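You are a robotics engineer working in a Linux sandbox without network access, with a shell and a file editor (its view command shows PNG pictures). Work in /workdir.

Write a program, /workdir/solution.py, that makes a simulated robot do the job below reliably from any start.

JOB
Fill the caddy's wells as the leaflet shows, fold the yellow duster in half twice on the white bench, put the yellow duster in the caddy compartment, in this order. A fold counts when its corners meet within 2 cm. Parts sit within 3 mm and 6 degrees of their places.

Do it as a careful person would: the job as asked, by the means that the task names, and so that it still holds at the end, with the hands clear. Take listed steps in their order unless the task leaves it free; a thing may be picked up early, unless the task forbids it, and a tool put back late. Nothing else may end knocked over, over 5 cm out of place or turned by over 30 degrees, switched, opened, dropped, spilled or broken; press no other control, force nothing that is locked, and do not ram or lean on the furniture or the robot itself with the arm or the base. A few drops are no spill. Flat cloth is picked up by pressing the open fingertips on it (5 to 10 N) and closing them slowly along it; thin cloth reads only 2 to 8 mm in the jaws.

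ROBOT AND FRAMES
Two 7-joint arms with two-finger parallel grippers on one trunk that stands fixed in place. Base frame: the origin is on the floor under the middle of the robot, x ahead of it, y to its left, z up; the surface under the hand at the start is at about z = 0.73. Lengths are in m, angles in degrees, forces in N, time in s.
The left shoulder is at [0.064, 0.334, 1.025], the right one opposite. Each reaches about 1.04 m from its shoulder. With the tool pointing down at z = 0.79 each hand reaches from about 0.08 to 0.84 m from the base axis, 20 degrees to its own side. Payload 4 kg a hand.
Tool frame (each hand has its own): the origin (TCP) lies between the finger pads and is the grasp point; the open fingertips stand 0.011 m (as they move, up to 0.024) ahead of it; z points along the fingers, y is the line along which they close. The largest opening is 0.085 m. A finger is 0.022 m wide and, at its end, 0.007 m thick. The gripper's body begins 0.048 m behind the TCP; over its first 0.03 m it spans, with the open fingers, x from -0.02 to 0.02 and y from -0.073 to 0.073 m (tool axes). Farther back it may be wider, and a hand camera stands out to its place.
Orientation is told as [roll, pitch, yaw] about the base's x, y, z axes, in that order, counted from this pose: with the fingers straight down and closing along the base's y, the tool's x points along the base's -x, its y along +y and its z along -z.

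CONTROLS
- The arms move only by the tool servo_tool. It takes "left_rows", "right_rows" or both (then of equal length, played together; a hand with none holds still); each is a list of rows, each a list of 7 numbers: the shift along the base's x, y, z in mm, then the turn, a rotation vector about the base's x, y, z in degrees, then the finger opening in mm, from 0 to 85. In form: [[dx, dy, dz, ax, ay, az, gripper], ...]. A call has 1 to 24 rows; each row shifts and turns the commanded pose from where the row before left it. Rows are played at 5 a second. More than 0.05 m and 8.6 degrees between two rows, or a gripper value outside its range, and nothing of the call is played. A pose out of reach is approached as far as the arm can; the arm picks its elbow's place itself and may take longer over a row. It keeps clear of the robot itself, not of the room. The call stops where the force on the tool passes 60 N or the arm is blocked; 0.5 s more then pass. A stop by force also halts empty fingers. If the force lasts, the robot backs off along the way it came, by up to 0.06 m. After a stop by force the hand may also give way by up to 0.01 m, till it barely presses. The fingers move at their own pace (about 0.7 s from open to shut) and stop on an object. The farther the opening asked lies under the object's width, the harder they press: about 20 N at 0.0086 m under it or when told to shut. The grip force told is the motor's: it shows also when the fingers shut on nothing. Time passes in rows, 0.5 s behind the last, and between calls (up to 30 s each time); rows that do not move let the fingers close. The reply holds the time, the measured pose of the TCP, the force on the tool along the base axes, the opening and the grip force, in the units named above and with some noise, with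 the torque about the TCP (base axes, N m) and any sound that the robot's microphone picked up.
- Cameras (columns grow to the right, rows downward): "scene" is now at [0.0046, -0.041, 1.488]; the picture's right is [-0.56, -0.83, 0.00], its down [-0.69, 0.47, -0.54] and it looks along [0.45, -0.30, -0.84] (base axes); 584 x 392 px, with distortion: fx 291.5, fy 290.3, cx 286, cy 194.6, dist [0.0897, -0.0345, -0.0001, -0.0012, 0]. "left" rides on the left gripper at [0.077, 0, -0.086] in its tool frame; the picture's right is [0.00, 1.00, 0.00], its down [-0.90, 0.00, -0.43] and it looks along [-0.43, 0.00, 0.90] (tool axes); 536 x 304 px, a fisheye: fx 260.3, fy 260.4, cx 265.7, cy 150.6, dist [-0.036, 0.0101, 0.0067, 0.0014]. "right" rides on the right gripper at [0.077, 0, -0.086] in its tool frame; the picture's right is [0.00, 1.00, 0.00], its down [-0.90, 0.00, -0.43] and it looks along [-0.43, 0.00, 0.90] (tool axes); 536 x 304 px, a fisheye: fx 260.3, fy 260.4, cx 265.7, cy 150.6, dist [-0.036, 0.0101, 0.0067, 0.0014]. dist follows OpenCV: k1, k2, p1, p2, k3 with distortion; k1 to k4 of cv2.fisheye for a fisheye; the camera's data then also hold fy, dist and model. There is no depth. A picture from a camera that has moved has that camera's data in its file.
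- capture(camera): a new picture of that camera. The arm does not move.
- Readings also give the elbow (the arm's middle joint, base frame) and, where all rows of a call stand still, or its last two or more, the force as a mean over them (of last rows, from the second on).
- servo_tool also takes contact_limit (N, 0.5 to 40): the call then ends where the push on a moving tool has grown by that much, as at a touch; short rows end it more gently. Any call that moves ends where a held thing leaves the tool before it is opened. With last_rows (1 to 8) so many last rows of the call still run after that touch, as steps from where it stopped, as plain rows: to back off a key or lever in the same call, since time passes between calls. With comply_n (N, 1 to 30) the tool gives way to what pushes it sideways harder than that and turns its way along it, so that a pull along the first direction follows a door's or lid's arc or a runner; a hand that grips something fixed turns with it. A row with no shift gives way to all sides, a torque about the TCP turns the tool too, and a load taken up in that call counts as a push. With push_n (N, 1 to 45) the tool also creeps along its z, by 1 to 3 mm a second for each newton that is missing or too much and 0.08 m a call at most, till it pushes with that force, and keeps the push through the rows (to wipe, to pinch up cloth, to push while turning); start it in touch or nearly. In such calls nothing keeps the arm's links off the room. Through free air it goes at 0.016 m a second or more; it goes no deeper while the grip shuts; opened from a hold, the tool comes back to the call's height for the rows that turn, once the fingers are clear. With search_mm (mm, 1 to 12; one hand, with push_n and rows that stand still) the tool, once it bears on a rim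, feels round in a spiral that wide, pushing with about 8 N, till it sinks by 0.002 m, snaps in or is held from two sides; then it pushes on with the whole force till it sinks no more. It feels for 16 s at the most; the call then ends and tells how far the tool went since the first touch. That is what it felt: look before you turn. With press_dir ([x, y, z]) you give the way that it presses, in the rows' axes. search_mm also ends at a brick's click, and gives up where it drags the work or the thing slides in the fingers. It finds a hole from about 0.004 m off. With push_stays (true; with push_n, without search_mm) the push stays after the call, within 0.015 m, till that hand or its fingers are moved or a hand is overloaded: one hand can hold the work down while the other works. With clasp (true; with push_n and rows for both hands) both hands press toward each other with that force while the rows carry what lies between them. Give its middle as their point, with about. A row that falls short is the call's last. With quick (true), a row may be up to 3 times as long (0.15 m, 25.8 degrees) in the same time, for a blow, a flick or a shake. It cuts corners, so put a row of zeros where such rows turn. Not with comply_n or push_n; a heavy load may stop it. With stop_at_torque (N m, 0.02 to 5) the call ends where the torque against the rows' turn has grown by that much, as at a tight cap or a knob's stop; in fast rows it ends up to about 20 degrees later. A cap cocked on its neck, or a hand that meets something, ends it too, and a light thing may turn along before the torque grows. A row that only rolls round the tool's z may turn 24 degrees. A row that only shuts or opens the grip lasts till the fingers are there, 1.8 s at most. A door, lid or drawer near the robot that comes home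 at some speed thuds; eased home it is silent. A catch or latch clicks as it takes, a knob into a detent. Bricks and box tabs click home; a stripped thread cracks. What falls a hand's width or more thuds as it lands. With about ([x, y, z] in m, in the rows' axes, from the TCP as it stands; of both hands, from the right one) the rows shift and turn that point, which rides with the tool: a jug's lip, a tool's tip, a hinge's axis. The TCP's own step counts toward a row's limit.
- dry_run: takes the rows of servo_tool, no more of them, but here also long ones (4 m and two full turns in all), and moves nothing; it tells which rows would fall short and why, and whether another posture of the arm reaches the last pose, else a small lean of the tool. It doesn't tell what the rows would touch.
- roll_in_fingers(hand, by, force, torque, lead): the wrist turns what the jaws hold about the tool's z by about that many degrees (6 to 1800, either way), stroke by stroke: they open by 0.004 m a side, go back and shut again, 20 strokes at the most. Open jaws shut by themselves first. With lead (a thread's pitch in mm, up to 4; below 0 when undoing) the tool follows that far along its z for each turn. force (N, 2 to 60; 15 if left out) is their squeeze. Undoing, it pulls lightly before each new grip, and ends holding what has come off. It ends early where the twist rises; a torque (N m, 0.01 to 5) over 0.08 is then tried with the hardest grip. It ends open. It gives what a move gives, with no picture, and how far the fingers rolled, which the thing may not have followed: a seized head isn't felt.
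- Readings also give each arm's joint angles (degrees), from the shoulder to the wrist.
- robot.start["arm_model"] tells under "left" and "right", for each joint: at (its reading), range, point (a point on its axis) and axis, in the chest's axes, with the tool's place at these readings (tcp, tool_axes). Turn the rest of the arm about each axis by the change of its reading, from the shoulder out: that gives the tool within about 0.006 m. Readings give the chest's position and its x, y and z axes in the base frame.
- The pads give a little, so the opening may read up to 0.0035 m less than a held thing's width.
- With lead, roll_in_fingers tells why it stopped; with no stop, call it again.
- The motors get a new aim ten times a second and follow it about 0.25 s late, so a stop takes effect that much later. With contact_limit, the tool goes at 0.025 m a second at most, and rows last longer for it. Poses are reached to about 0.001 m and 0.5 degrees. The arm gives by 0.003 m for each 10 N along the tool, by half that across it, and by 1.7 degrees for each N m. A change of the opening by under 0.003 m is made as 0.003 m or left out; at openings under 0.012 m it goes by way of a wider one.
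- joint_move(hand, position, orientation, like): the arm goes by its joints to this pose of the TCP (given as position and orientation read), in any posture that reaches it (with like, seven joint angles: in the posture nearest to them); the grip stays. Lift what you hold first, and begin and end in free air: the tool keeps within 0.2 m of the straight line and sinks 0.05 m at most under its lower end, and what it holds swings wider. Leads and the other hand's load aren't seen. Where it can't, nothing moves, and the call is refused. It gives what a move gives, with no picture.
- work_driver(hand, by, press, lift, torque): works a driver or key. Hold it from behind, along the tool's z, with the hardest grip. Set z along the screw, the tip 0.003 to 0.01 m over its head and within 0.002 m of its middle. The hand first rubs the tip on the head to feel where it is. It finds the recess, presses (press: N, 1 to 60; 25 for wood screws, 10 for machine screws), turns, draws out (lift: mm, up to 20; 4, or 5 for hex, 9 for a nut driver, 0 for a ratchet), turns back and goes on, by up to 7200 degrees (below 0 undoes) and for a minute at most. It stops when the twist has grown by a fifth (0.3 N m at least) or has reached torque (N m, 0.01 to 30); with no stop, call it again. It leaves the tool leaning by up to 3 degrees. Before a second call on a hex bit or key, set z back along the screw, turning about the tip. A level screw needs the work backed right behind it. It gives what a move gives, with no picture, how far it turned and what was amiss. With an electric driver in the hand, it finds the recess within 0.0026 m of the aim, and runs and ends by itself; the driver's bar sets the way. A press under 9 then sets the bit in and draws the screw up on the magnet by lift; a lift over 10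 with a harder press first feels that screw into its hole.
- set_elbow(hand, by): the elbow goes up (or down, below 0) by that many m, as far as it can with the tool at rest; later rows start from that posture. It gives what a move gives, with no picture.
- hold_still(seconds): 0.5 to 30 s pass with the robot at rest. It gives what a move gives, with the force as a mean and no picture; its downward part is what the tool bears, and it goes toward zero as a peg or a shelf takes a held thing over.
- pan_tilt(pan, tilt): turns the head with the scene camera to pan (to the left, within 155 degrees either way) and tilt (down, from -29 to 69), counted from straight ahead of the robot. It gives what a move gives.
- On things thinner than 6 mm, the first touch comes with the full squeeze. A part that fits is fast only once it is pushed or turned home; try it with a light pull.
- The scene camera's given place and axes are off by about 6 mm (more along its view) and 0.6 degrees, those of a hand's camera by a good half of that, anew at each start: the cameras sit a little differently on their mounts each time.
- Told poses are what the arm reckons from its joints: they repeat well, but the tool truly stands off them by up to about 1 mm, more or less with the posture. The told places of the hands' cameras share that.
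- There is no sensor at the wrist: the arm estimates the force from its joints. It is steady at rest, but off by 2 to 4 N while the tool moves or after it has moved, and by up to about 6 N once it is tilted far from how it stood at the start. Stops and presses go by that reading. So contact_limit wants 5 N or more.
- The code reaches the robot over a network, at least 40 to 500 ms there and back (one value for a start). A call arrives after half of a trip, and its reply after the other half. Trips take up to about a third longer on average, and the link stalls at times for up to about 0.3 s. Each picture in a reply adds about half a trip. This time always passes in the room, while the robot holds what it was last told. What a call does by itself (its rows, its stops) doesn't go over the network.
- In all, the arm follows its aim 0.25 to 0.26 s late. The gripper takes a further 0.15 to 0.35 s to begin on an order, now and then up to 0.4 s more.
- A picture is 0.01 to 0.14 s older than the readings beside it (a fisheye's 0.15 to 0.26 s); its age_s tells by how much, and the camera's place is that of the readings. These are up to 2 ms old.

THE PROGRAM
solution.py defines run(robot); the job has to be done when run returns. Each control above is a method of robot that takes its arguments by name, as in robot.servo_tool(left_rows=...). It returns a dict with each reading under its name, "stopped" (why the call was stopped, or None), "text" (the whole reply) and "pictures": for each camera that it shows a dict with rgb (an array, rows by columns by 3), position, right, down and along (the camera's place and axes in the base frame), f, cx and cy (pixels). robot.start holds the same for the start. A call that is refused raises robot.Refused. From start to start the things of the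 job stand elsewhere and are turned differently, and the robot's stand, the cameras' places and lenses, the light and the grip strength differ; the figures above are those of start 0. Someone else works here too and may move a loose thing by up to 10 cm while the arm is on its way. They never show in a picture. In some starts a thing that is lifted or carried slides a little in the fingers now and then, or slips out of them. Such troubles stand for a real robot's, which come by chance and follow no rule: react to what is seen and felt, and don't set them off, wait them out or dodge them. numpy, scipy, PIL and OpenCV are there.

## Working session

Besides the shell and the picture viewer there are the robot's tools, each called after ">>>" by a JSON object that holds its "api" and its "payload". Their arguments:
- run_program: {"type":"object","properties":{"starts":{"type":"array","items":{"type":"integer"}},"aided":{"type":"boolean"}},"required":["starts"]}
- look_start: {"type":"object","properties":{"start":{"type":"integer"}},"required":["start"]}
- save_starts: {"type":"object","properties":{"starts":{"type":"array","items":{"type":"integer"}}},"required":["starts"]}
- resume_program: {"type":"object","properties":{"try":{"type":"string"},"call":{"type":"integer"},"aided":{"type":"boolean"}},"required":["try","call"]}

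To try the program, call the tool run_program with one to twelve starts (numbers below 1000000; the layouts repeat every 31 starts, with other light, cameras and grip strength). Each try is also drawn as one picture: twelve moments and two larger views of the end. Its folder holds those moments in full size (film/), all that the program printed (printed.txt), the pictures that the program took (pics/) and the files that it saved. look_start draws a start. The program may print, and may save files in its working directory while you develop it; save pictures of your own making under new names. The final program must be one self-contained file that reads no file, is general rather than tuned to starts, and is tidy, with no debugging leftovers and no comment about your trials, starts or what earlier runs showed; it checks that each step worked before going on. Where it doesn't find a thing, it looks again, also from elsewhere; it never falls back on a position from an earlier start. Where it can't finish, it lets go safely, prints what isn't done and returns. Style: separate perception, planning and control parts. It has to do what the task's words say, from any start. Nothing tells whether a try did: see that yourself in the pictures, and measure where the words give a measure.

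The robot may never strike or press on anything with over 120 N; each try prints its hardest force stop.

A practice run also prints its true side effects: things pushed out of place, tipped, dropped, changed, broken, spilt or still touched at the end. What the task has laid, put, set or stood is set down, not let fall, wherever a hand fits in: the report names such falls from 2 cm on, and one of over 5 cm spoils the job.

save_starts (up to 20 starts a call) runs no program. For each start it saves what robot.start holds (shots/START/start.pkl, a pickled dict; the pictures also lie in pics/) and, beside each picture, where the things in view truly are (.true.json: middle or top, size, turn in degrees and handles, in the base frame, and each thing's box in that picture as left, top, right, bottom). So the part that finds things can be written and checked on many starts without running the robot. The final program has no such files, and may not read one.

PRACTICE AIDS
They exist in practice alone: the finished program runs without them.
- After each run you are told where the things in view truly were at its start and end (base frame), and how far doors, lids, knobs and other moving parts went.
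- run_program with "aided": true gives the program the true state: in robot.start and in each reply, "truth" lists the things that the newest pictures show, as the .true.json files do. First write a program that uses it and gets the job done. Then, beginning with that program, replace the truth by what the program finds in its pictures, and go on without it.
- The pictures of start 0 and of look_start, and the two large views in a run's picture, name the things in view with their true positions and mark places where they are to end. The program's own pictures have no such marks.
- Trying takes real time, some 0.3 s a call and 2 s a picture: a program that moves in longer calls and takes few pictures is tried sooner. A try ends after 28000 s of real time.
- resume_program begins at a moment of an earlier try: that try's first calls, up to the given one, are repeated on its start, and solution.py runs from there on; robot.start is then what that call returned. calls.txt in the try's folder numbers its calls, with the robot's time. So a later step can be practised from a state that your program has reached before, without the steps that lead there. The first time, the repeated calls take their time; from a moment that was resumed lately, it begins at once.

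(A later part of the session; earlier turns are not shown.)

```bash
cd /workdir && ls && wc -l src/* exp/* && cat build.sh tmp/lg.sh && tmp/lg.sh 029 "VAR|FLANK|REL (pin|fold|wiped|stro|end)|SETB|STOP|SHORT|FIRM|PRESS|GATH" 140 | head -220
```

```text
build.sh
exp
pics
runs
shots
solution.py
src
start0
tmp
    11 src/00_head.py
   102 src/10_geometry.py
    91 src/20_hand.py
   113 src/30_things.py
   215 src/40_view.py
   143 src/50_scene.py
   269 src/55_parts.py
    88 src/57_duster.py
    98 src/70_route.py
   152 src/72_grasp.py
   161 src/75_cloth.py
   129 src/80_rig.py
   153 src/82_bench.py
   205 src/85_fill.py
   264 src/87_fold.py
   226 exp/b2.py
    39 exp/base.py
     7 exp/c1.py
    19 exp/cl.py
    43 exp/dbg.py
    27 exp/e1.py
    32 exp/e10.py
    40 exp/e11.py
    20 exp/e12.py
    14 exp/e13.py
    16 exp/e14.py
    31 exp/e15.py
    22 exp/e16.py
    19 exp/e17.py
    12 exp/e18.py
    38 exp/e19.py
    32 exp/e2.py
    15 exp/e3.py
    30 exp/e4.py
    17 exp/e5.py
    24 exp/e6.py
    38 exp/e7.py
    39 exp/e8.py
    38 exp/e9.py
   218 exp/lib.py
    22 exp/m1.py
    13 exp/p1.py
    22 exp/s1.py
  3307 total
#!/bin/bash
# usage: build.sh [extra files appended]
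cd /workdir
python3 - "$@" <<'P'
import sys,glob
parts=[open(f).read().strip('\n') for f in sorted(glob.glob('src/*.py'))+sys.argv[1:]]
open('solution.py','w').write('\n\n\n'.join(parts)+'\n')
P
python3 -c "import ast;ast.parse(open('/workdir/solution.py').read())" && wc -l solution.py
#!/bin/bash
# usage: lg.sh RUN [pattern] [width]
for d in $(ls -d /workdir/runs/$1_start* | sed 's/.*start//' | sort -n); do echo "== $d"; grep -hE "${2:-.}" /workdir/runs/$1_start$d/log.txt | grep -v 'STOP.*changed by as much' | sed 's/np.float64//g; s/  */ /g' | cut -c1-${3:-150}; done
== 0
 0.0 VAR (0, 0.005, (0.5, 0.12), 0.003, 0.038)
 72.7 PRESS [((-3.2), array([0.4, 1.2, 4. ]))]
 113.7 PRESS [((-2.2), array([0.5, 0.3, 6.8])), ((-2.1), array([ 1.3, -0.3, 4.5]))]
 122.7 GATHERED [array([0.4, 0. , 4.7]), array([-0.8, 0.5, 5.3])]
 130.3 FIRM [4.1000000000000005, 1.9]
 131.4 FLANKS [103. 114.5 108.5 106.5]
 131.4 REL pinched (-253 45 1) (-281 -203 1) (-63 -229 1) (-40 13 3) max 333 top 17 [108, 107, 110, 109]
 152.8 PRESS [((-2.4), array([1.5, 0.7, 6.1])), ((-2.1), array([0.3, 1.3, 5.5]))]
 158.5 GATHERED [array([0.2, 0.1, 4.3]), array([-0.6, 1.2, 4.6])]
 158.5 STOP 94 servo_tool stopped in row 2 (right hand): the held thing left the tool; the commanded pose is now the measured one
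 162.1 FIRM [2.2, 1.9]
 163.1 FLANKS [104.5 113.5 108.5 107. ]
 163.1 REL pinched (-254 45 1) (-282 -203 1) (-63 -228 1) (-42 12 2) max 333 top 17 [106, 108, 110, 110]
 194.2 REL fold1 (-264 -6 1) (-263 -256 1) (-257 -254 1) (-257 -9 1) max 250 top 13 gap 7
 207.4 PRESS [((-3.2), array([0.6, 1.1, 9.2]))]
 214.2 GATHERED [array([ 0.7, -3.1, 7.9])]
 218.1 FIRM [4.4]
 218.1 REL pinched2 (-264 -6 1) (-253 -250 1) (-247 -246 1) (-256 -9 1) max 244 top 21 
 235.6 REL fold2 (-263 -3 2) (-264 4 6) (-258 -7 15) (-256 -8 1) max 15 top 20 
 247.0 PRESS [((-2.8), array([ 1.8, -0.6, 2.9]))]
 251.4 REL wiped (-264 -1 2) (-270 19 1) (-258 20 1) (-257 -6 1) max 28 top 20 
 260.8 PRESS [((-2.8), array([0.3, 0. , 3.3]))]
 265.4 REL wiped (-264 0 2) (-269 21 1) (-259 20 2) (-257 -5 1) max 29 top 19 
 271.3 REL stroked (-264 0 2) (-269 21 1) (-259 20 2) (-257 -5 1) max 29 top 19 
 284.1 PRESS [((-4.2), array([ 0.2, -0.6, 7.5]))]
 293.5 GATHERED [array([ 1.1, -1.9, 4.9])]
 301.0 FIRM [4.4]
 301.0 REL pinched3 (-265 18 2) (-267 25 2) (-258 19 4) (-258 13 1) max 15 top 32 
 331.4 REL end (-223 241 16) (-223 243 17) (-220 233 20) (-216 239 16) max 11 top 35 
== 1
 0.0 VAR (0.003, 0.005, (0.12,), 0.001, 0.038)
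 82.3 PRESS [((-2.1), array([-0.8, -0.1, 5.9]))]
 111.6 PRESS [((-2.1), array([-2. , 1.5, 6.3]))]
 149.8 PRESS [((-1.8), array([0.2, 1.1, 5.5])), ((-2.4), array([-1.5, 2. , 6. ]))]
 163.5 GATHERED [array([1.8, 1.3, 2.1]), array([-1.4, 3.6, 5.8])]
 171.5 FIRM [2.0, 2.4]
 172.7 FLANKS [107. 104.5 110. 103.5]
 172.7 REL pinched (-279 -34 1) (-281 -283 1) (-64 -287 1) (-63 -38 1) max 332 top 16 [104, 112, 111, 106]
 206.4 REL fold1 (-264 -80 1) (-264 -330 2) (-260 -327 1) (-257 -80 1) max 250 top 13 gap 7
 221.4 PRESS [((-3.1), array([-1.2, 0. , 7.8]))]
 229.6 GATHERED [array([0. , 0. , 7.5])]
 237.5 FIRM [0.8]
 237.5 REL pinched2 (-266 -61 1) (-253 -307 4) (-258 -304 1) (-258 -59 1) max 248 top 13 
 237.5 SETBACK only one layer was pinched
== 2
 0.0 VAR (0.003, 0.005, (0.5, 0.12), 0.001, 0.03)
 66.0 PRESS [((-2.5), array([-1.4, -0.1, 7.4]))]
 92.9 PRESS [((-1.7), array([-3.1, 0.6, 6.2])), ((-2.8), array([0.9, 0.8, 5.2]))]
 105.8 GATHERED [array([-0.5, 0.5, 5.6]), array([0.2, 0.5, 3.8])]
 113.3 FIRM [2.0, 2.0]
 114.4 FLANKS [ 98. 111. 108.5 106. ]
 114.4 REL pinched (-194 8 1) (-204 -241 1) (15 -248 1) (20 1 1) max 331 top 17 [110, 104, 110, 109]
 134.9 PRESS [((-2.5), array([-3.2, 1.3, 6.7])), ((-2.5), array([-1.1, 0. , 5.3]))]
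 147.8 GATHERED [array([-1.5, -1.6, 5.8]), array([2. , 0.7, 4.9])]
 155.3 FIRM [2.3, 2.0]
 156.4 FLANKS [101. 105.5 109. 104.5]
 156.4 REL pinched (-197 7 1) (-202 -243 1) (17 -246 1) (13 4 1) max 331 top 17 [103, 107, 113, 107]
 183.9 REL fold1 (-264 2 2) (-258 -248 1) (-244 -251 1) (-260 -2 1) max 254 top 15 gap 14
 196.7 PRESS [((-3.6), array([-1.4, -0.8, 7.7]))]
 202.2 STOP 121 servo_tool stopped in row 2 (right hand): the held thing left the tool; the commanded pose is now the measured one
 204.7 GATHERED [array([1.5, 0.4, 2.6])]
 208.0 FIRM [1.6]
 208.0 REL pinched2 (-264 13 2) (-260 -233 2) (-245 -235 1) (-259 8 1) max 249 top 23 
 208.0 SETBACK only one layer was pinched
== 3
 0.0 VAR (0, 0.005, (0.12,), 0.003, 0.03)
 76.2 PRESS [((-1.4), array([ 0.4, -0.3, 5.9]))]
 112.7 PRESS [((-2.8), array([-3. , 0.6, 6.9])), ((-1.5), array([ 0. , -0.8, 6. ]))]
 118.5 GATHERED [array([-1.9, -1.4, 6. ]), array([0.6, 0.5, 5.6])]
 126.3 FIRM [2.9, 2.3]
 127.6 FLANKS [105. 106.5 109.5 106. ]
 127.6 REL pinched (-276 8 1) (-280 -242 1) (-59 -246 1) (-60 4 1) max 334 top 16 [106, 110, 112, 109]
 157.2 REL fold1 (-263 0 1) (-265 -250 2) (-261 -247 1) (-252 -2 1) max 250 top 13 gap 10
 171.7 PRESS [((-2.8), array([-3. , -0.9, 7.6]))]
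 175.1 STOP 93 servo_tool stopped in row 2 (right hand): the held thing left the tool; the commanded pose is now the measured one
 181.2 GATHERED [array([ 0.2, -2.4, 3. ])]
 185.2 FIRM [4.0]
 185.2 REL pinched2 (-263 1 1) (-252 -245 1) (-250 -241 1) (-252 2 1) max 247 top 20 
 204.4 REL fold2 (-263 1 1) (-260 8 4) (-256 -1 12) (-252 2 1) max 13 top 26 
 217.1 PRESS [((-1.9), array([-4.3, -2.5, 6.4]))]
 222.1 REL wiped (-264 1 1) (-261 8 1) (-257 -1 6) (-252 1 1) max 11 top 22 
 228.8 REL stroked (-264 1 1) (-261 8 1) (-257 -1 6) (-252 1 1) max 11 top 22 
 243.3 PRESS [((-3.9), array([-4.3, -4.1, 8. ]))]
 251.7 GATHERED [array([ 0.7, -3.6, 4.8])]
 255.7 FIRM [11.2]
 255.7 REL pinched3 (-262 13 1) (-259 18 3) (-255 4 4) (-252 12 1) max 15 top 31 
 289.1 REL end (-173 223 17) (-146 287 21) (-216 237 16) (-197 262 18) max 86 top 55 
== 5
 0.0 VAR (0.003, 0.005, (0.5, 0.12), 0.003, 0.038)
 70.0 PRESS [((-2.2), array([-1.5, -1. , 6.2]))]
 101.4 PRESS [((-1.7), array([0. , 1.2, 5.7])), ((-2.5), array([-1.3, -1.3, 6.3]))]
 105.8 GATHERED [array([0.9, 0.2, 5.2]), array([-1.1, -2.4, 4.4])]
 113.5 FIRM [2.4, 2.8]
 114.6 FLANKS [ 96. 110. 109. 105.]
 114.6 REL pinched (-248 -50 1) (-262 -300 1) (-44 -308 1) (-38 -58 1) max 329 top 16 [111, 99, 111, 106]
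 136.5 PRESS [((-1.8), array([-0.8, 1.6, 5.5])), ((-2.2), array([-0.7, -1. , 6.7]))]
 141.1 GATHERED [array([-2. , 0.3, 3.6]), array([-0.1, -1.1, 5.5])]
 148.8 FIRM [2.0, 2.4]
 150.0 FLANKS [105. 105. 109. 103.]
 150.0 REL pinched (-257 -53 1) (-264 -303 1) (-48 -307 1) (-44 -58 1) max 329 top 16 [104, 108, 111, 104]
 178.7 REL fold1 (-262 -86 1) (-263 -335 2) (-260 -330 1) (-256 -85 1) max 250 top 10 gap 6
 192.2 PRESS [((-3.4), array([-2.4, -1.7, 8.2]))]
 200.0 GATHERED [array([ 3. , -4.1, 5.3])]
 203.9 FIRM [2.0]
 203.9 REL pinched2 (-265 -83 2) (-251 -332 1) (-252 -320 1) (-256 -78 1) max 254 top 17 
 203.9 SETBACK only one layer was pinched
== 6
 0.0 VAR (0, 0.0, (0.12,), 0.001, 0.03)
 71.0 PRESS [((-1.9), array([-0.1, 0.2, 6.9])), ((-1.3), array([-0.8, 1.7, 6.4]))]
 75.7 GATHERED [array([ 0.3, -1.9, 6.2]), array([-1.5, 0.6, 6.6])]
 83.2 FIRM [2.0, 2.0]
 84.2 FLANKS [106.5 105. 108.5 107. ]
 84.2 REL pinched (-233 -52 1) (-209 -301 1) (11 -279 1) (-20 -33 1) max 333 top 16 [103, 111, 109, 111]
 111.7 REL fold1 (-264 -42 1) (-265 -292 2) (-260 -288 1) (-257 -45 1) max 250 top 12 gap 8
 124.2 PRESS [((-2.3), array([-0.5, -0.2, 7.1]))]
 131.3 GATHERED [array([ 3. , -1.6, 7.8])]
 138.8 FIRM [5.2]
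 138.8 REL pinched2 (-265 -45 1) (-252 -288 3) (-247 -284 1) (-256 -45 1) max 244 top 22 
 156.1 REL fold2 (-264 -39 1) (-261 -39 2) (-255 -50 14) (-255 -40 1) max 19 top 22 
 167.3 PRESS [((-2.2), array([-0.4, 0.2, 5.6]))]
 172.4 REL wiped (-264 -40 1) (-262 -41 2) (-257 -50 5) (-256 -42 1) max 13 top 21 
 178.0 REL stroked (-264 -40 1) (-262 -41 2) (-257 -50 5) (-256 -42 1) max 13 top 21 
 190.4 PRESS [((-4.0), array([ 0.8, -0.2, 7.4]))]
 197.4 GATHERED [array([1.2, 1.3, 7.2])]
 204.9 FIRM [4.0]
 204.9 REL pinched3 (-256 -31 1) (-255 -34 4) (-252 -48 5) (-248 -35 1) max 18 top 25 
 235.9 REL end (-240 152 16) (-239 181 18) (-222 178 19) (-238 162 16) max 32 top 40 
== 9
 0.0 VAR (0, 0.0, (0.5, 0.12), 0.001, 0.038)
 71.2 PRESS [((-2.5), array([-3. , 0.5, 5.7]))]
 106.0 PRESS [((-2.3), array([0.6, 3.4, 5.4])), ((-1.9), array([-1.9, 0.4, 6.2]))]
 112.0 GATHERED [array([1.4, 2.2, 4.7]), array([-3.7, 0.5, 5.4])]
 119.7 FIRM [2.0, 2.0]
 120.8 FLANKS [107.5 105. 110. 106. ]
 120.8 REL pinched (-285 -6 1) (-276 -255 1) (-56 -250 1) (-68 -1 1) max 335 top 17 [106, 112, 111, 109]
 151.3 REL fold1 (-263 -2 2) (-264 -252 1) (-257 -250 1) (-258 -7 1) max 250 top 14 gap 7
 165.2 PRESS [((-3.0), array([-1.4, 0.6, 8. ]))]
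 173.3 GATHERED [array([-3.3, -1.2, 6. ])]
 176.8 FIRM [3.5]
 176.8 REL pinched2 (-263 0 1) (-252 -247 1) (-245 -242 1) (-257 -3 1) max 247 top 20 
 195.0 REL fold2 (-262 2 2) (-259 4 7) (-253 -6 10) (-256 -2 1) max 14 top 21 
 206.8 PRESS [((-3.3), array([-2.4, -0.1, 5.3]))]
 211.5 REL wiped (-263 6 2) (-260 8 2) (-253 1 4) (-257 1 1) max 11 top 17 
 221.4 PRESS [((-2.6), array([-1. , -0.1, 7. ]))]
 227.0 REL wiped (-263 4 2) (-261 7 2) (-254 -1 4) (-257 0 1) max 11 top 17 
 232.9 REL stroked (-263 4 2) (-261 7 2) (-254 -1 4) (-257 0 1) max 11 top 17 
 246.1 PRESS [((-5.6), array([-2.4, 1.8, 8.2]))]
 256.4 GATHERED [array([-2.6, 1. , 8.1])]
 264.1 FIRM [3.5]
 264.1 REL pinched3 (-253 23 2) (-253 18 3) (-255 0 4) (-250 15 1) max 23 top 36 
 295.6 REL end (-224 256 16) (-246 229 16) (-240 216 17) (-211 253 16) max 47 top 44 
== 10
 0.0 VAR (0.003, 0.0, (0.5, 0.12), 0.001, 0.048)
 72.1 PRESS [((-1.8), array([-3. , 1.6, 5.9]))]
 105.5 PRESS [((-1.8), array([0.9, 1.1, 5.9])), ((-2.3), array([-1.3, 0.6, 6.1]))]
 110.0 GATHERED [array([ 1.9, -0.2, 4.4]), array([-3.3, 0.3, 6.8])]
 117.8 FIRM [1.9, 2.4]
 119.1 FLANKS [104. 100.5 109.5 102.5]
 119.1 REL pinched (-267 -42 2) (-273 -293 1) (-56 -296 1) (-59 -47 1) max 330 top 17 [99, 108, 112, 105]
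 148.7 REL fold1 (-258 -40 1) (-263 -290 2) (-259 -290 1) (-253 -42 1) max 250 top 14 gap 5
 162.9 PRESS [((-3.3), array([-4.1, -0.8, 9.1]))]
 171.9 GATHERED [array([ 2.1, -3.4, 6.6])]
 175.3 FIRM [4.3]
 175.3 REL pinched2 (-260 -44 1) (-248 -288 1) (-243 -284 1) (-253 -44 1) max 244 top 21 
 194.2 REL fold2 (-260 -35 1) (-253 -37 3) (-250 -50 17) (-254 -37 1) max 24 top 20 
 206.8 PRESS [((-3.2), array([-1. , -0.4, 5.6]))]
 211.8 REL wiped (-260 -35 2) (-255 -37 3) (-248 -43 4) (-255 -38 1) max 14 top 18 
 222.2 PRESS [((-2.8), array([-2.1, -1.4, 6.8]))]
 227.5 REL wiped (-260 -37 2) (-255 -39 3) (-249 -45 4) (-255 -40 1) max 14 top 18 
 233.7 REL stroked (-260 -37 2) (-255 -39 3) (-249 -45 4) (-255 -40 1) max 14 top 18 
 247.8 PRESS [((-5.2), array([-2.1, 0.9, 7.4]))]
 261.7 GATHERED [array([-1.1, 0.6, 6.9])]
 269.6 FIRM [3.2]
 269.6 REL pinched3 (-247 -23 2) (-241 -28 3) (-235 -35 4) (-242 -27 1) max 18 top 34 
 302.4 REL end (-187 211 16) (-168 201 18) (-164 194 19) (-168 221 17) max 29 top 44 
== 13
 0.0 VAR (0, 0.005, (0.3,), 0.002, 0.048)
 70.7 PRESS [((-2.3), array([-0.4, 0.8, 6.8]))]
 100.9 PRESS [((-2.0), array([ 0. , -1.4, 5.8])), ((-2.1), array([-2.1, 0.4, 6.1]))]
 106.1 GATHERED [array([-1.7, -2.1, 7.8]), array([-1.3, -0.4, 7.8])]
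 113.7 FIRM [2.0, 2.0]
 114.8 FLANKS [106.5 105. 110. 104.5]
 114.8 REL pinched (-184 25 1) (-211 -222 1) (7 -247 1) (29 2 1) max 333 top 16 [104, 110, 112, 107]
 143.4 REL fold1 (-266 -8 1) (-264 -258 2) (-260 -256 1) (-257 -11 1) max 250 top 13 gap 8
 156.1 PRESS [((-3.4), array([-1.3, -0.9, 8.3]))]
 164.1 GATHERED [array([ 3.9, -1.1, 6.4])]
 167.9 FIRM [4.5]
 167.9 REL pinched2 (-267 -10 1) (-250 -255 1) (-246 -250 1) (-257 -11 1) max 245 top 21 
 185.5 REL fold2 (-267 -2 1) (-263 -1 3) (-257 -13 13) (-257 -5 1) max 18 top 21 
 196.9 PRESS [((-3.8), array([0.3, 0.1, 6.3]))]
 202.5 REL wiped (-267 -4 1) (-263 -1 2) (-259 -11 4) (-257 -6 1) max 11 top 20 
 208.4 REL stroked (-267 -4 1) (-263 -1 2) (-259 -11 4) (-257 -6 1) max 11 top 20 
 221.0 PRESS [((-5.2), array([-0.8, 0.3, 8.4]))]
 233.1 GATHERED [array([1.4, 1. , 7.2])]
 240.6 FIRM [3.9]
 240.6 REL pinched3 (-273 4 1) (-267 6 5) (-260 -10 5) (-263 3 1) max 19 top 30 
 271.1 REL end (-253 233 17) (-240 221 20) (-236 205 21) (-242 239 16) max 35 top 42 
== 17
 0.0 VAR (0.003, 0.0, (0.12,), 0.003, 0.03)
 70.8 PRESS [((-2.3), array([-0.3, -0.2, 7.6]))]
 95.2 PRESS [((-2.4), array([ 0.4, -1.3, 5.8]))]
 131.4 PRESS [((-2.3), array([0.8, 0.8, 6.4])), ((-2.0), array([0.4, 1.5, 4.2]))]
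 135.9 GATHERED [array([1.1, 1. , 5.2]), array([0.9, 0.2, 4.1])]
 143.6 FIRM [2.9, 1.6]
 144.7 FLANKS [ 95. nan 110. 107.]
 144.7 REL pinched (-259 20 1) (-280 -229 1) (-61 -249 1) (-44 -38 2) max 334 top 26 [118, 99, 110, 110]
 176.3 REL fold1 (-247 0 1) (-263 -248 2) (-263 -265 1) (-273 -18 1) max 265 top 18 gap 31
 190.1 PRESS [((-3.0), array([-0.7, 0.6, 6.6]))]
 198.9 GATHERED [array([1.6, 0. , 6.5])]
 198.9 STOP 119 servo_tool stopped in row 2 (right hand): the held thing left the tool; the commanded pose is now the measured one
 202.8 FIRM [1.6]
 202.8 REL pinched2 (-249 5 1) (-259 -244 7) (-261 -253 1) (-269 -8 1) max 258 top 21 
 202.8 SETBACK only one layer was pinched
== 24
 0.0 VAR (0.005, 0.005, (0.3,), 0.002, 0.024)
 66.7 PRESS [((-2.4), array([ 0.4, -0.6, 5.9]))]
 91.9 PRESS [((-1.8), array([-0.5, 0.3, 6.1])), ((-2.4), array([-0.6, 0.4, 7.1]))]
 97.1 GATHERED [array([-0.6, -1.1, 4.6]), array([ 0.3, -0.4, 5.7])]
 100.8 FIRM [1.7, 1.9]
```

```bash
cd /workdir && cat src/87_fold.py src/75_cloth.py
```

```text
# --------------------------------------------------------------------------------------
# Control: folding and stowing the duster
# --------------------------------------------------------------------------------------

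GIVE = 0.0003
ONE_LAYER, TWO_LAYERS = 0.0012, 0.003


class Folder:
    """Folds the duster and stows it. `touch` tells, by hand, where the pinched cloth is in the tool frame."""

    def __init__(self, bench):
        self.bench, self.rig, self.scene = bench, bench.rig, bench.scene
        self.ahead, self.left = self.scene.bench.R.T[:2]
        self.sheet, self.touch = None, {}

    def middle(self):
        return frame_of(self.sheet.corners)

    def find(self, stage, near):
        """Finds the duster's corners from over a point; the more often it has to look elsewhere, the fewer will do."""
        self.bench.use("right")
        views, aside = [], [0 * UP, 0 * UP, -self.left, self.ahead, -self.ahead, self.left]
        for way, enough in zip(aside, (4, 3, 2, 2, 2, 1)):
            views.append(self.bench.look_over(near + 0.08 * way, BENCH_TOP, (-0.035, 0.0, 0.1 + 0.6 * stage.width)))
            self.sheet = find_duster(views, self.scene, stage)
            log('FIND', len(views), self.sheet and (self.sheet.shown * 1, MM(self.sheet.corners), (size_errors(self.sheet, stage) * 1000).round()))
            if self.sheet is not None:
                if self.sheet.shown.sum() >= enough:
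                    return
                near = (self.sheet.corners.sum(axis=0) + self.sheet.corners[~self.sheet.shown].sum(axis=0)) / (8 - self.sheet.shown.sum())
        raise Setback("the duster was not found")

    def glance(self, stage, hands):
        """Looks from where these hands are whether the duster has been moved, and if so finds it anew."""
        sheet = find_duster([self.rig.look(hand) for hand in hands], self.scene, stage)
        log('GLANCE', sheet and (sheet.shown * 1, MM(sheet.corners), lies_as_before(sheet, self.sheet)))
        if sheet is not None and sheet.shown.all():
            self.sheet = sheet
        elif sheet is None or not lies_as_before(sheet, self.sheet):
            self.find(stage, frame_of((sheet or self.sheet).corners).p)

    def hover(self, pinches, lift):
        for hand, pinch in pinches.items():
            pose = pinch_pose(pinch, lift=lift)
            self.bench.travel(hand, leaned_into_reach(hand, pose.p, pose.R), pinch.width)

    def is_over(self, pinches):
        return all(length(level(self.rig.aim[hand].p - pinch_pose(pinch).p)) < 0.02
                   and length(turn_vector(self.rig.aim[hand].R @ pinch_pose(pinch).R.T)) < 0.3 for hand, pinch in pinches.items())

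    def set_on(self, pinches, force):
        """Sets the open fingertips on the cloth with this force, and tells how high each hand is then aimed."""
        rig = self.rig
        rig.move({hand: pinch_pose(pinch, lift=0.03) for hand, pinch in pinches.items()})
        rig.move({hand: pinch_pose(pinch, lift=0.004) for hand, pinch in pinches.items()}, 0.012)
        rig.settle(*pinches)
        rig.move({hand: pinch_pose(pinch, lift=0.003) for hand, pinch in pinches.items()})
        log('HOVER', [(round(tilt_of(pinch)), rig.force(hand)) for hand, pinch in pinches.items()])
        rig.press(list(pinches), force, rows=6)
        lifts = {hand: rig.pose[hand].p[2] - pinch_pose(pinch).p[2] - GIVE * force for hand, pinch in pinches.items()}
        log('PRESS', [(round(lifts[hand] * 1000, 1), rig.force(hand)) for hand in pinches])
        rig.aim.update({hand: pinch_pose(pinch, lift=lifts[hand]) for hand, pinch in pinches.items()})
        return lifts

    def pinch(self, pinches, force):
        """Closes the fingers slowly along the cloth, easing off for the last of it, and tells the poses of what they hold."""
        rig, last = self.rig, 0.012
        lifts = self.set_on(pinches, force)
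        width = max(pinch.width for pinch in pinches.values())
        openings = np.linspace(width, last, round((width - last) / 0.007) + 1)
        for wider, opening in zip(openings, openings[1:]):
            poses = {hand: pinch_pose(pinch, opening, lifts[hand]) for hand, pinch in pinches.items()}
            rig.play({hand: [(pose, wider), (pose, opening)] for hand, pose in poses.items()})
        log('GATHERED', [rig.force(hand) for hand in pinches])
        eased = {hand: moved(poses[hand], UP * (GIVE * force + 0.001) + pinch.pin * pinch.inward * last / 2) for hand, pinch in pinches.items()}
        if rig.play({hand: [(pose, last), (pose, 0.0), (pose, 0.0)] for hand, pose in eased.items()}):
            rig.play({hand: [(pose, 0.0)] * 2 for hand, pose in eased.items()})
        for _ in range(5):
            before = [rig.width(hand) for hand in pinches]
            rig.wait(1.0)
            if np.allclose(before, [rig.width(hand) for hand in pinches], atol=0.0003):
                break
        log('FIRM', [rig.width(hand) * 1000 for hand in pinches])
        self.touch = {hand: local_to(rig.aim[hand], pinch.anchor) for hand, pinch in pinches.items()}
        return self.held()

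    def held(self):
        return {hand: Pose(place(self.rig.aim[hand], touch), self.rig.aim[hand].R) for hand, touch in self.touch.items()}

    def holds(self, least=ONE_LAYER):
        return all(self.rig.width(hand) > least for hand in self.touch)

    def carry(self, stations, step=0.012):
        stopped = self.rig.follow(carrying(self.touch, stations, step))
        if stopped or not self.holds():
            raise Setback(f"the duster was not carried through: {stopped or 'it left the fingers'}")

    def release(self, opening, away):
        """Opens the fingers a little and slides them out of the cloth."""
        hands, self.touch = list(self.touch), {}
        self.rig.grip(hands, opening, 3)
        self.rig.shift(hands, away, 0.008)
        self.rig.move({hand: leaned_into_reach(hand, self.rig.aim[hand].p + UP * 0.06, self.rig.aim[hand].R) for hand in hands}, 0.02)

    def unpinch(self, pinches):
        """Spreads out again what the fingers have gathered."""
        rig, self.touch = self.rig, {}
        rig.move({hand: pinch_pose(pinch, 0.0, -0.002) for hand, pinch in pinches.items()})
        rig.play({hand: [(pinch_pose(pinch, opening, -0.002), opening) for opening in np.linspace(0.008, pinch.width + 0.012, 12)]
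                  for hand, pinch in pinches.items()})
        rig.shift(list(pinches), UP * 0.04)

    def draw_into_place(self):
        """Slides the flat duster to where both hands can take it well."""
        rig, scene, hand = self.rig, self.scene, "right"
        for attempt in range(5):
            frame = self.middle()
            spot = folding_spot(scene, frame)
            if spot is None:
                raise Setback("there is no room to fold the duster")
            terrain = low_terrain(scene)
            log('SPOT', MM(frame.p), MM(spot.p), spot_cost(scene, terrain, frame), spot_cost(scene, terrain, spot))
            if spot_cost(scene, terrain, frame) < spot_cost(scene, terrain, spot) + 2 + 2 * attempt:
                return
            pinch = drag_pinch(scene, hand, frame.p, spot.p - frame.p)
            if pinch is None:
                raise Setback("the duster is out of reach")
            self.bench.use(hand)
            self.hover({hand: pinch}, 0.12)
            self.glance(FLAT, [hand])
            if length(self.middle().p - frame.p) < 0.01 and self.is_over({hand: pinch}):
                self.set_on({hand: pinch}, 6)
                rig.shift([hand], spot.p - frame.p, 0.008)
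                log('DRAGGED', rig.force(hand))
                rig.shift([hand], UP * 0.03, 0.01)
                self.find(FLAT, spot.p)
                rel('dragged')

    def take_ridge(self):
        """Pinches the middle line of the flat duster at both ends, and tells the poses of what the fingers hold."""
        rig, scene = self.rig, self.scene
        for attempt in range(6):
            self.draw_into_place()
            before = self.middle()
            pinches = ridge_pinches(low_terrain(scene), before)
            if pinches is None:
                continue
            self.hover(dict(reversed(pinches.items())), 0.11)
            self.glance(FLAT, HANDS)
            rel('flat')
            pinches = ridge_pinches(low_terrain(scene), self.middle())
            if pinches is None or not self.is_over(pinches):
                continue
            held = self.pinch(pinches, 6)
            sides = np.array([flanks(rig.look(hand), pinch.anchor, unit(level(self.middle().p - pinch.anchor))) for hand, pinch in pinches.items()])
            log('FLANKS', sides.ravel() * 1000)
            rel('pinched', pinches)
            if self.holds() and not np.any(abs(np.diff(sides)) > 0.009 + 0.001 * attempt):
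                return held
            self.unpinch(pinches)
        raise Setback("the duster's middle could not be pinched up")

    def fold_once(self):
        rig, scene = self.rig, self.scene
        self.bench.use("left")
        self.find(FLAT, place(scene.bench, [-0.09, -0.15, 0.0]))
        self.take_ridge()
        self.carry({hand: [pose, moved(pose, UP * 0.02)] for hand, pose in self.held().items()}, 0.004)
        for n, stations in enumerate(ridge_ways(scene, self.held())):
            if rig.would_reach(carrying(self.touch, stations)):
                break
        else:
            raise Setback("there is no way to lay the duster down")
        log('WAY', n)
        self.carry(stations)
        ridge = (stations["left"][-1].p + stations["right"][-1].p) / 2
        self.release(0.022, self.ahead * 0.02 + UP * 0.004)
        self.find(HALVED, ridge - 0.05 * self.ahead)
        rel('fold1')

    def take_edge(self, hand, stage, hook, play, step, suits):
        """Pinches up the middle of the duster's right side, in a way that `suits` what is to follow."""
        for attempt in range(4):
            corners = self.sheet.corners
            inward = unit(corners[3] - corners[0]) if stage is HALVED else self.middle().R[:, 1]
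            anchor = level(corners[:2].mean(axis=0) + hook * inward, stage.top)
            options = edge_pinches(self.scene, hand, anchor, inward, hook + play, step)
            pinch = min(options, key=suits, default=None)
            if pinch is None:
                raise Setback("the duster's edge is out of reach")
            if attempt and self.is_over({hand: pinch}):
                self.pinch({hand: pinch}, 8)
                return pinch
            self.hover({hand: pinch}, 0.11)
            self.glance(stage, [hand])
        raise Setback("the duster's edge was not reached")

    def fold_again(self):
        rig, hand = self.rig, "right"
        terrain = low_terrain(self.scene)

        def way_from(held):
            span = self.sheet.corners[3] - self.sheet.corners[0]
            return over_way(held, span - (2 * END_HOOK - OVERSHOOT) * unit(span))

        def cost(pinch):
            touch = {hand: local_to(pinch_pose(pinch, 0.0), pinch.anchor)}
            return way_cost(terrain, hand, carrying(touch, {hand: way_from(Pose(pinch.anchor, pinch.R))})[hand])

        pinch = self.take_edge(hand, HALVED, END_HOOK, 0.012, 0.002, cost)
        rel('pinched2')
        if not self.holds(TWO_LAYERS):
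            raise Setback("only one layer was pinched")
        way = way_from(self.held()[hand])
        self.carry({hand: way[:5]})
        self.carry({hand: way[4:]}, 0.008)
        self.release(0.02, pinch.inward * 0.03 + UP * 0.012)
        self.find(QUARTERED, self.middle().p + pinch.inward * DUSTER_SIDE / 4)
        rel('fold2')
        self.smooth(hand, pinch)
        self.find(QUARTERED, self.middle().p)
        rel('stroked')

    def smooth(self, hand, like):
        """Lays flat the end that the pinch has left standing: one finger holds the layers down, the other wipes outward."""
        rig, corners, inward = self.rig, self.sheet.corners, -self.middle().R[:, 1]
        for share in WIPES:
            anchor = level(corners[3] + share * (corners[2] - corners[3]) + 0.048 * inward, QUARTERED.top)
            wipe = min(edge_pinches(self.scene, hand, anchor, inward, 0.056, WIPE_STEP), key=lambda pinch: length(pinch.R - like.R).sum(), default=None)
            if wipe is None:
                continue
            self.hover({hand: wipe._replace(width=0.012)}, 0.035)
            lift = self.set_on({hand: wipe._replace(width=0.012)}, 6)[hand]
            openings = np.linspace(0.012, wipe.width, 12)
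            rig.play({hand: [(pinch_pose(wipe, opening, lift), wider) for opening, wider in zip(openings, [*openings[1:], wipe.width])]})
            log('WIPED', rig.force(hand))
            rig.shift([hand], UP * 0.03, 0.01)
            rel('wiped')

    def stow(self):
        rig, scene, hand = self.rig, self.scene, "right"
        terrain = low_terrain(scene)

        def best_way(held, touch, trailing):
            ways = [(direction, stowing_way(scene, held, trailing, direction)) for direction in np.outer([1, -1], scene.caddy.R[:, 1])]
            costs = [way_cost(terrain, hand, carrying(touch, {hand: way}, 0.025)[hand]) + 15 * direction @ trailing for direction, way in ways]
            return min(costs), *ways[np.argmin(costs)]

        def cost(pinch):
            return best_way(Pose(pinch.anchor, pinch.R), {hand: local_to(pinch_pose(pinch, 0.0), pinch.anchor)}, pinch.inward)[0]

        pinch = self.take_edge(hand, QUARTERED, ROLL_HOOK, 0.018, ROLL_STEP, cost)
        rel('pinched3')
        held = self.held()[hand]
        self.carry({hand: [held, moved(held, UP * 0.02)]}, 0.004)
        c, direction, way = best_way(self.held()[hand], self.touch, pinch.inward)
        log('STOW', round(c), MM(scene.bench.p + direction))
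        self.carry({hand: way[:6]})
        rel('hang3')
        self.carry({hand: way[5:]})
        self.release(0.025, direction * 0.02 + UP * 0.008)
        self.find(STOWED, place(scene.caddy, rectangle(*COMPARTMENT).mean(axis=0)))
        rel('end')
# --------------------------------------------------------------------------------------
# Planning: handling the duster
# --------------------------------------------------------------------------------------

# A pinch gathers cloth between fingertips that press on it, `width` apart along `inward`. With `pin` 0 both
# close in on the anchor. With `pin` 1 one holds the cloth down at the anchor, while the other, `step` lower,
# slides in over the bench and pushes the edge of all layers up against it.
Pinch = namedtuple("Pinch", "anchor inward R width step pin")
RIDGE_INSET, RIDGE_WIDTH, RIDGE_TILT = 0.016, 0.036, 9
END_HOOK, ROLL_HOOK = 0.036, 0.038
RIDGE_BACK, OVERSHOOT, ROLL_STEP, WIPES, WIPE_STEP = 0.0, 0.005, 0.003, (0.5, 0.12), -0.002
DRAG_WIDTH = 0.07
LOWEST_FINGER = BENCH_TOP + 0.004


def pinch_pose(pinch, opening=None, lift=0.0):
    """The tool's pose while the fingers are this far apart."""
    opening = pinch.width if opening is None else opening
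    R = turn(np.cross(pinch.inward, UP) * np.arctan(pinch.step / (opening + FINGER_THICKNESS))) @ pinch.R
    edge = -FINGER_HALF_WIDTH * np.sign(pinch.R[2, 0]) * (abs(pinch.R[2, 0]) > 0.03)
    touch = [edge, pinch.pin * np.sign(R[:, 1] @ pinch.inward) * opening / 2, fingertip(opening)]
    return Pose(pinch.anchor + UP * lift - R @ touch, R)


def tilt_of(pinch):
    return np.degrees(np.arcsin(pinch.R[2, 0]))


def low_terrain(scene):
    """The terrain for work with the fingertips on the bench."""
    return Terrain(scene, 0.008, -0.004)


def ridge_pinches(terrain, frame):
    """By hand, the pinch at its end of the flat duster's middle line; None if one can't be made."""
    pinches = {}
    for hand, side in zip(HANDS, (1, -1)):
        anchor = place(frame, [-RIDGE_BACK, side * (DUSTER_SIDE / 2 - RIDGE_INSET), 0.001])
        options = (Pinch(anchor, frame.R[:, 0], tool_frame(-frame.R[:, 1], tilt), RIDGE_WIDTH, 0.0, 0) for tilt in range(RIDGE_TILT, 40))
        pinches[hand] = next((pinch for pinch in options if can_take(hand, pinch_pose(pinch))), None)
        if pinches[hand] is None or terrain.lift(pinch_pose(pinches[hand]), hand_skin(RIDGE_WIDTH)) > 0:
            return None
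    return pinches


def spot_cost(scene, terrain, frame):
    """How ill a place suits the first fold."""
    rim = place(frame, polygon(rectangle(*np.outer([1, 1], [-0.5, 0.5])) * DUSTER_SIDE, 8)[0])
    x, y, _ = local_to(scene.bench, rim).T
    if x.min() < -BENCH_DEPTH / 2 - 0.003 or y.min() < -BENCH_WIDTH / 2 or scene.ground(rim, 0.004).max() > BENCH_TOP:
        return np.inf
    pinches = ridge_pinches(terrain, frame)
    return sum(map(tilt_of, pinches.values())) if pinches else np.inf


def folding_spot(scene, frame):
    """Where the flat duster, turned as it is, is best pinched by both hands."""
    terrain = low_terrain(scene)
    points = place(scene.bench, lattice(np.arange(-0.17, -0.09, 0.01), np.arange(-0.23, -0.07, 0.01), 0.0).reshape(-1, 3))
    costs = np.array([spot_cost(scene, terrain, Pose(point, frame.R)) for point in points]).reshape(8, -1)
    costs = np.minimum(ndimage.maximum_filter(costs, 3), costs + 8).ravel() + 20 * length(points - frame.p)
    return Pose(points[np.argmin(costs)], frame.R) if np.isfinite(costs.min()) else None


def drag_pinch(scene, hand, start, by):
    """The open fingertips on the duster, side by side and ahead of its middle, for drawing it along; or None."""
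    terrain, anchor = low_terrain(scene), level(start + 0.07 * unit(by), BENCH_TOP + 0.001)
    options = [(tilt + 25 * abs(np.cross(along(angle), unit(by))[2]) + 10 * (sign < 0), angle, sign * tilt)
               for angle in HEADINGS for tilt in range(0, 45, 3) for sign in (1, -1)]
    for _, angle, tilt in sorted(options):
        pinch = Pinch(anchor, along(angle + np.pi / 2), tool_frame(along(angle), tilt), DRAG_WIDTH, 0.0, 0)
        poses = [moved(pinch_pose(pinch), share * by) for share in (0.0, 0.5, 1.0)]
        if all(can_take(hand, pose) and terrain.lift(pose, hand_skin(DRAG_WIDTH)) < 0 for pose in poses):
            return pinch
    return None


def edge_pinches(scene, hand, anchor, inward, width, step):
    """The ways to pinch up an edge of the duster, the most upright first."""
    terrain, found = low_terrain(scene), []
    for side in np.outer([1, -1], np.cross(UP, inward)):
        options = (Pinch(anchor, inward, tool_frame(side, tilt), width, step, 1) for tilt in sorted(range(-35, 51), key=abs))
        found += itertools.islice((pinch for pinch in options if can_take(hand, pinch_pose(pinch))
                                   and terrain.lift(pinch_pose(pinch), hand_skin(width)) < 0), 1)
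    return sorted(found, key=lambda pinch: abs(tilt_of(pinch)) + 6 * abs(wrist_roll(hand, pinch_pose(pinch))))


def leaning(R, direction, degrees):
    """The tool's axes with the wrist swung toward a direction."""
    return turn(np.cross(UP, direction) * np.radians(degrees)) @ R


def carrying(touches, stations, step=0.012):
    """Rows that take the pinched cloth through stations. By hand: where the cloth is in the tool frame, and
    for each station where it is to be, with the tool's axes."""
    ways = {hand: [] for hand in touches}
    for k in range(1, len(next(iter(stations.values())))):
        legs = {hand: (way[k - 1], way[k].p - way[k - 1].p, turn_vector(way[k].R @ way[k - 1].R.T)) for hand, way in stations.items()}
        count = int(max(max(length(shift) / step, length(by) / 0.07) for _, shift, by in legs.values())) + 1
        for hand, (start, shift, by) in legs.items():
            for share in np.arange(1, count + 1) / count:
                pose = leaned_into_reach(hand, start.p + shift * share, turn(by * share) @ start.R, touches[hand])
                ways[hand].append(moved(pose, UP * max(LOWEST_FINGER - place(pose, hand_skin(0.02))[:, 2].min(), 0.0)))
    return ways


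def strip_middle(scene, y):
    """How far to the left the middle of the halved duster is laid: near y, with room for the hand at both ends."""
    spots = lattice(np.arange(-0.28, -0.12, 0.01), np.arange(-0.2, 0.1, 0.005), 0.0)
    taken = spots[scene.ground(place(scene.bench, spots)) > BENCH_TOP]
    return max(min(y, taken[:, 1].min(initial=0.1) - 0.175), -0.21)


def ridge_ways(scene, held):
    """Ways for both hands to lift the duster by its middle line, so that its halves hang together, and to lay it down.

    The first ones draw it onto the bench over the near edge, with the hands leaning more and more away from the robot.
    """
    ahead, left = scene.bench.R.T[:2]
    middle, across = (held["left"].p + held["right"].p) / 2, held["left"].p - held["right"].p
    square = turn(UP * wrap(heading(left) - heading(across)))
    y = strip_middle(scene, local_to(scene.bench, middle)[1])
    over_edge = ((-0.335, 0.10), (-0.335, 0.05), (-0.26, 0.04), (-0.19, 0.015), (-0.155, 0.006))
    on_top = ((-0.27, 0.13), (-0.19, 0.085), (-0.07, 0.006))
    for stops, leans in ((over_edge, (0, 0)), (over_edge, (15, 0)), (over_edge, (25, 0)), (over_edge, (25, 15)),
                         (over_edge, (35, 25)), (on_top, (15, 15)), (on_top, (30, 15))):
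        stations = {}
        for hand, side, lean in zip(HANDS, (1, -1), leans):
            out = side * (length(across) / 2 + 0.002)
            stations[hand] = [held[hand], moved(held[hand], UP * stops[0][1])] + [
                Pose(place(scene.bench, [x, y + out, z + 0.001]), leaning(square @ held[hand].R, ahead, lean)) for x, z in stops]
        wrists = [pose.p - WRIST_BACK * pose.R[:, 2] for pose in stations["left"][2:]]
        if length(level(wrists - SHOULDER["right"])).min() > 0.21:
            yield stations


def over_way(held, span):
    """Stations for a pinched end of the strip, up and over by `span` like a page of a book."""
    direction = unit(span)
    lean = 15 - np.degrees(np.arctan2(-held.R[:, 2] @ direction, -held.R[2, 2]))
    arch = ((0, 0, 0), (0.05, 0.25, 0), (0.25, 0.8, 0.25), (0.5, 1, 0.6), (0.75, 0.72, 0.9), (0.92, 0.32, 1), (1, 0, 1))
    return [Pose(held.p + span * share + UP * (0.45 * rise * length(span) + 0.012 * share), leaning(held.R, direction, lean * turned))
            for share, rise, turned in arch]


def stowing_way(scene, held, trailing, direction):
    """Stations that hang the folded duster outside a rim of the compartment and draw it in along a direction."""
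    R = turn(UP * wrap(heading(direction) - heading(-trailing))) @ held.R
    middle = place(scene.caddy, rectangle(*COMPARTMENT).mean(axis=0))
    stops = ((0.05, 0.94, 0), (-0.16, 0.92, 0), (-0.16, 0.85, 0), (-0.10, 0.83, 0), (-0.02, 0.79, 9), (0.035, 0.757, 14))
    return [held, moved(held, UP * 0.13 + trailing * 0.05), Pose(level(held.p + trailing * 0.05, 0.94), held.R)] + [
        Pose(level(middle + direction * s, z), leaning(R, direction, lean)) for s, z, lean in stops]


def way_cost(terrain, hand, way):
    """How far the hand leans along these poses; without bound if it would meet something or overturn its wrist."""
    if any(terrain.lift(pose, hand_skin(0.025)) > 0 or abs(wrist_roll(hand, pose)) > ROLL_LIMIT for pose in way[::2]):
        return np.inf
    if abs(np.diff([wrist_roll(hand, pose) for pose in way])).max() > 1:
        return np.inf
    return np.degrees(max(length(swing_and_twist(pose.R)[0]) for pose in way))
```

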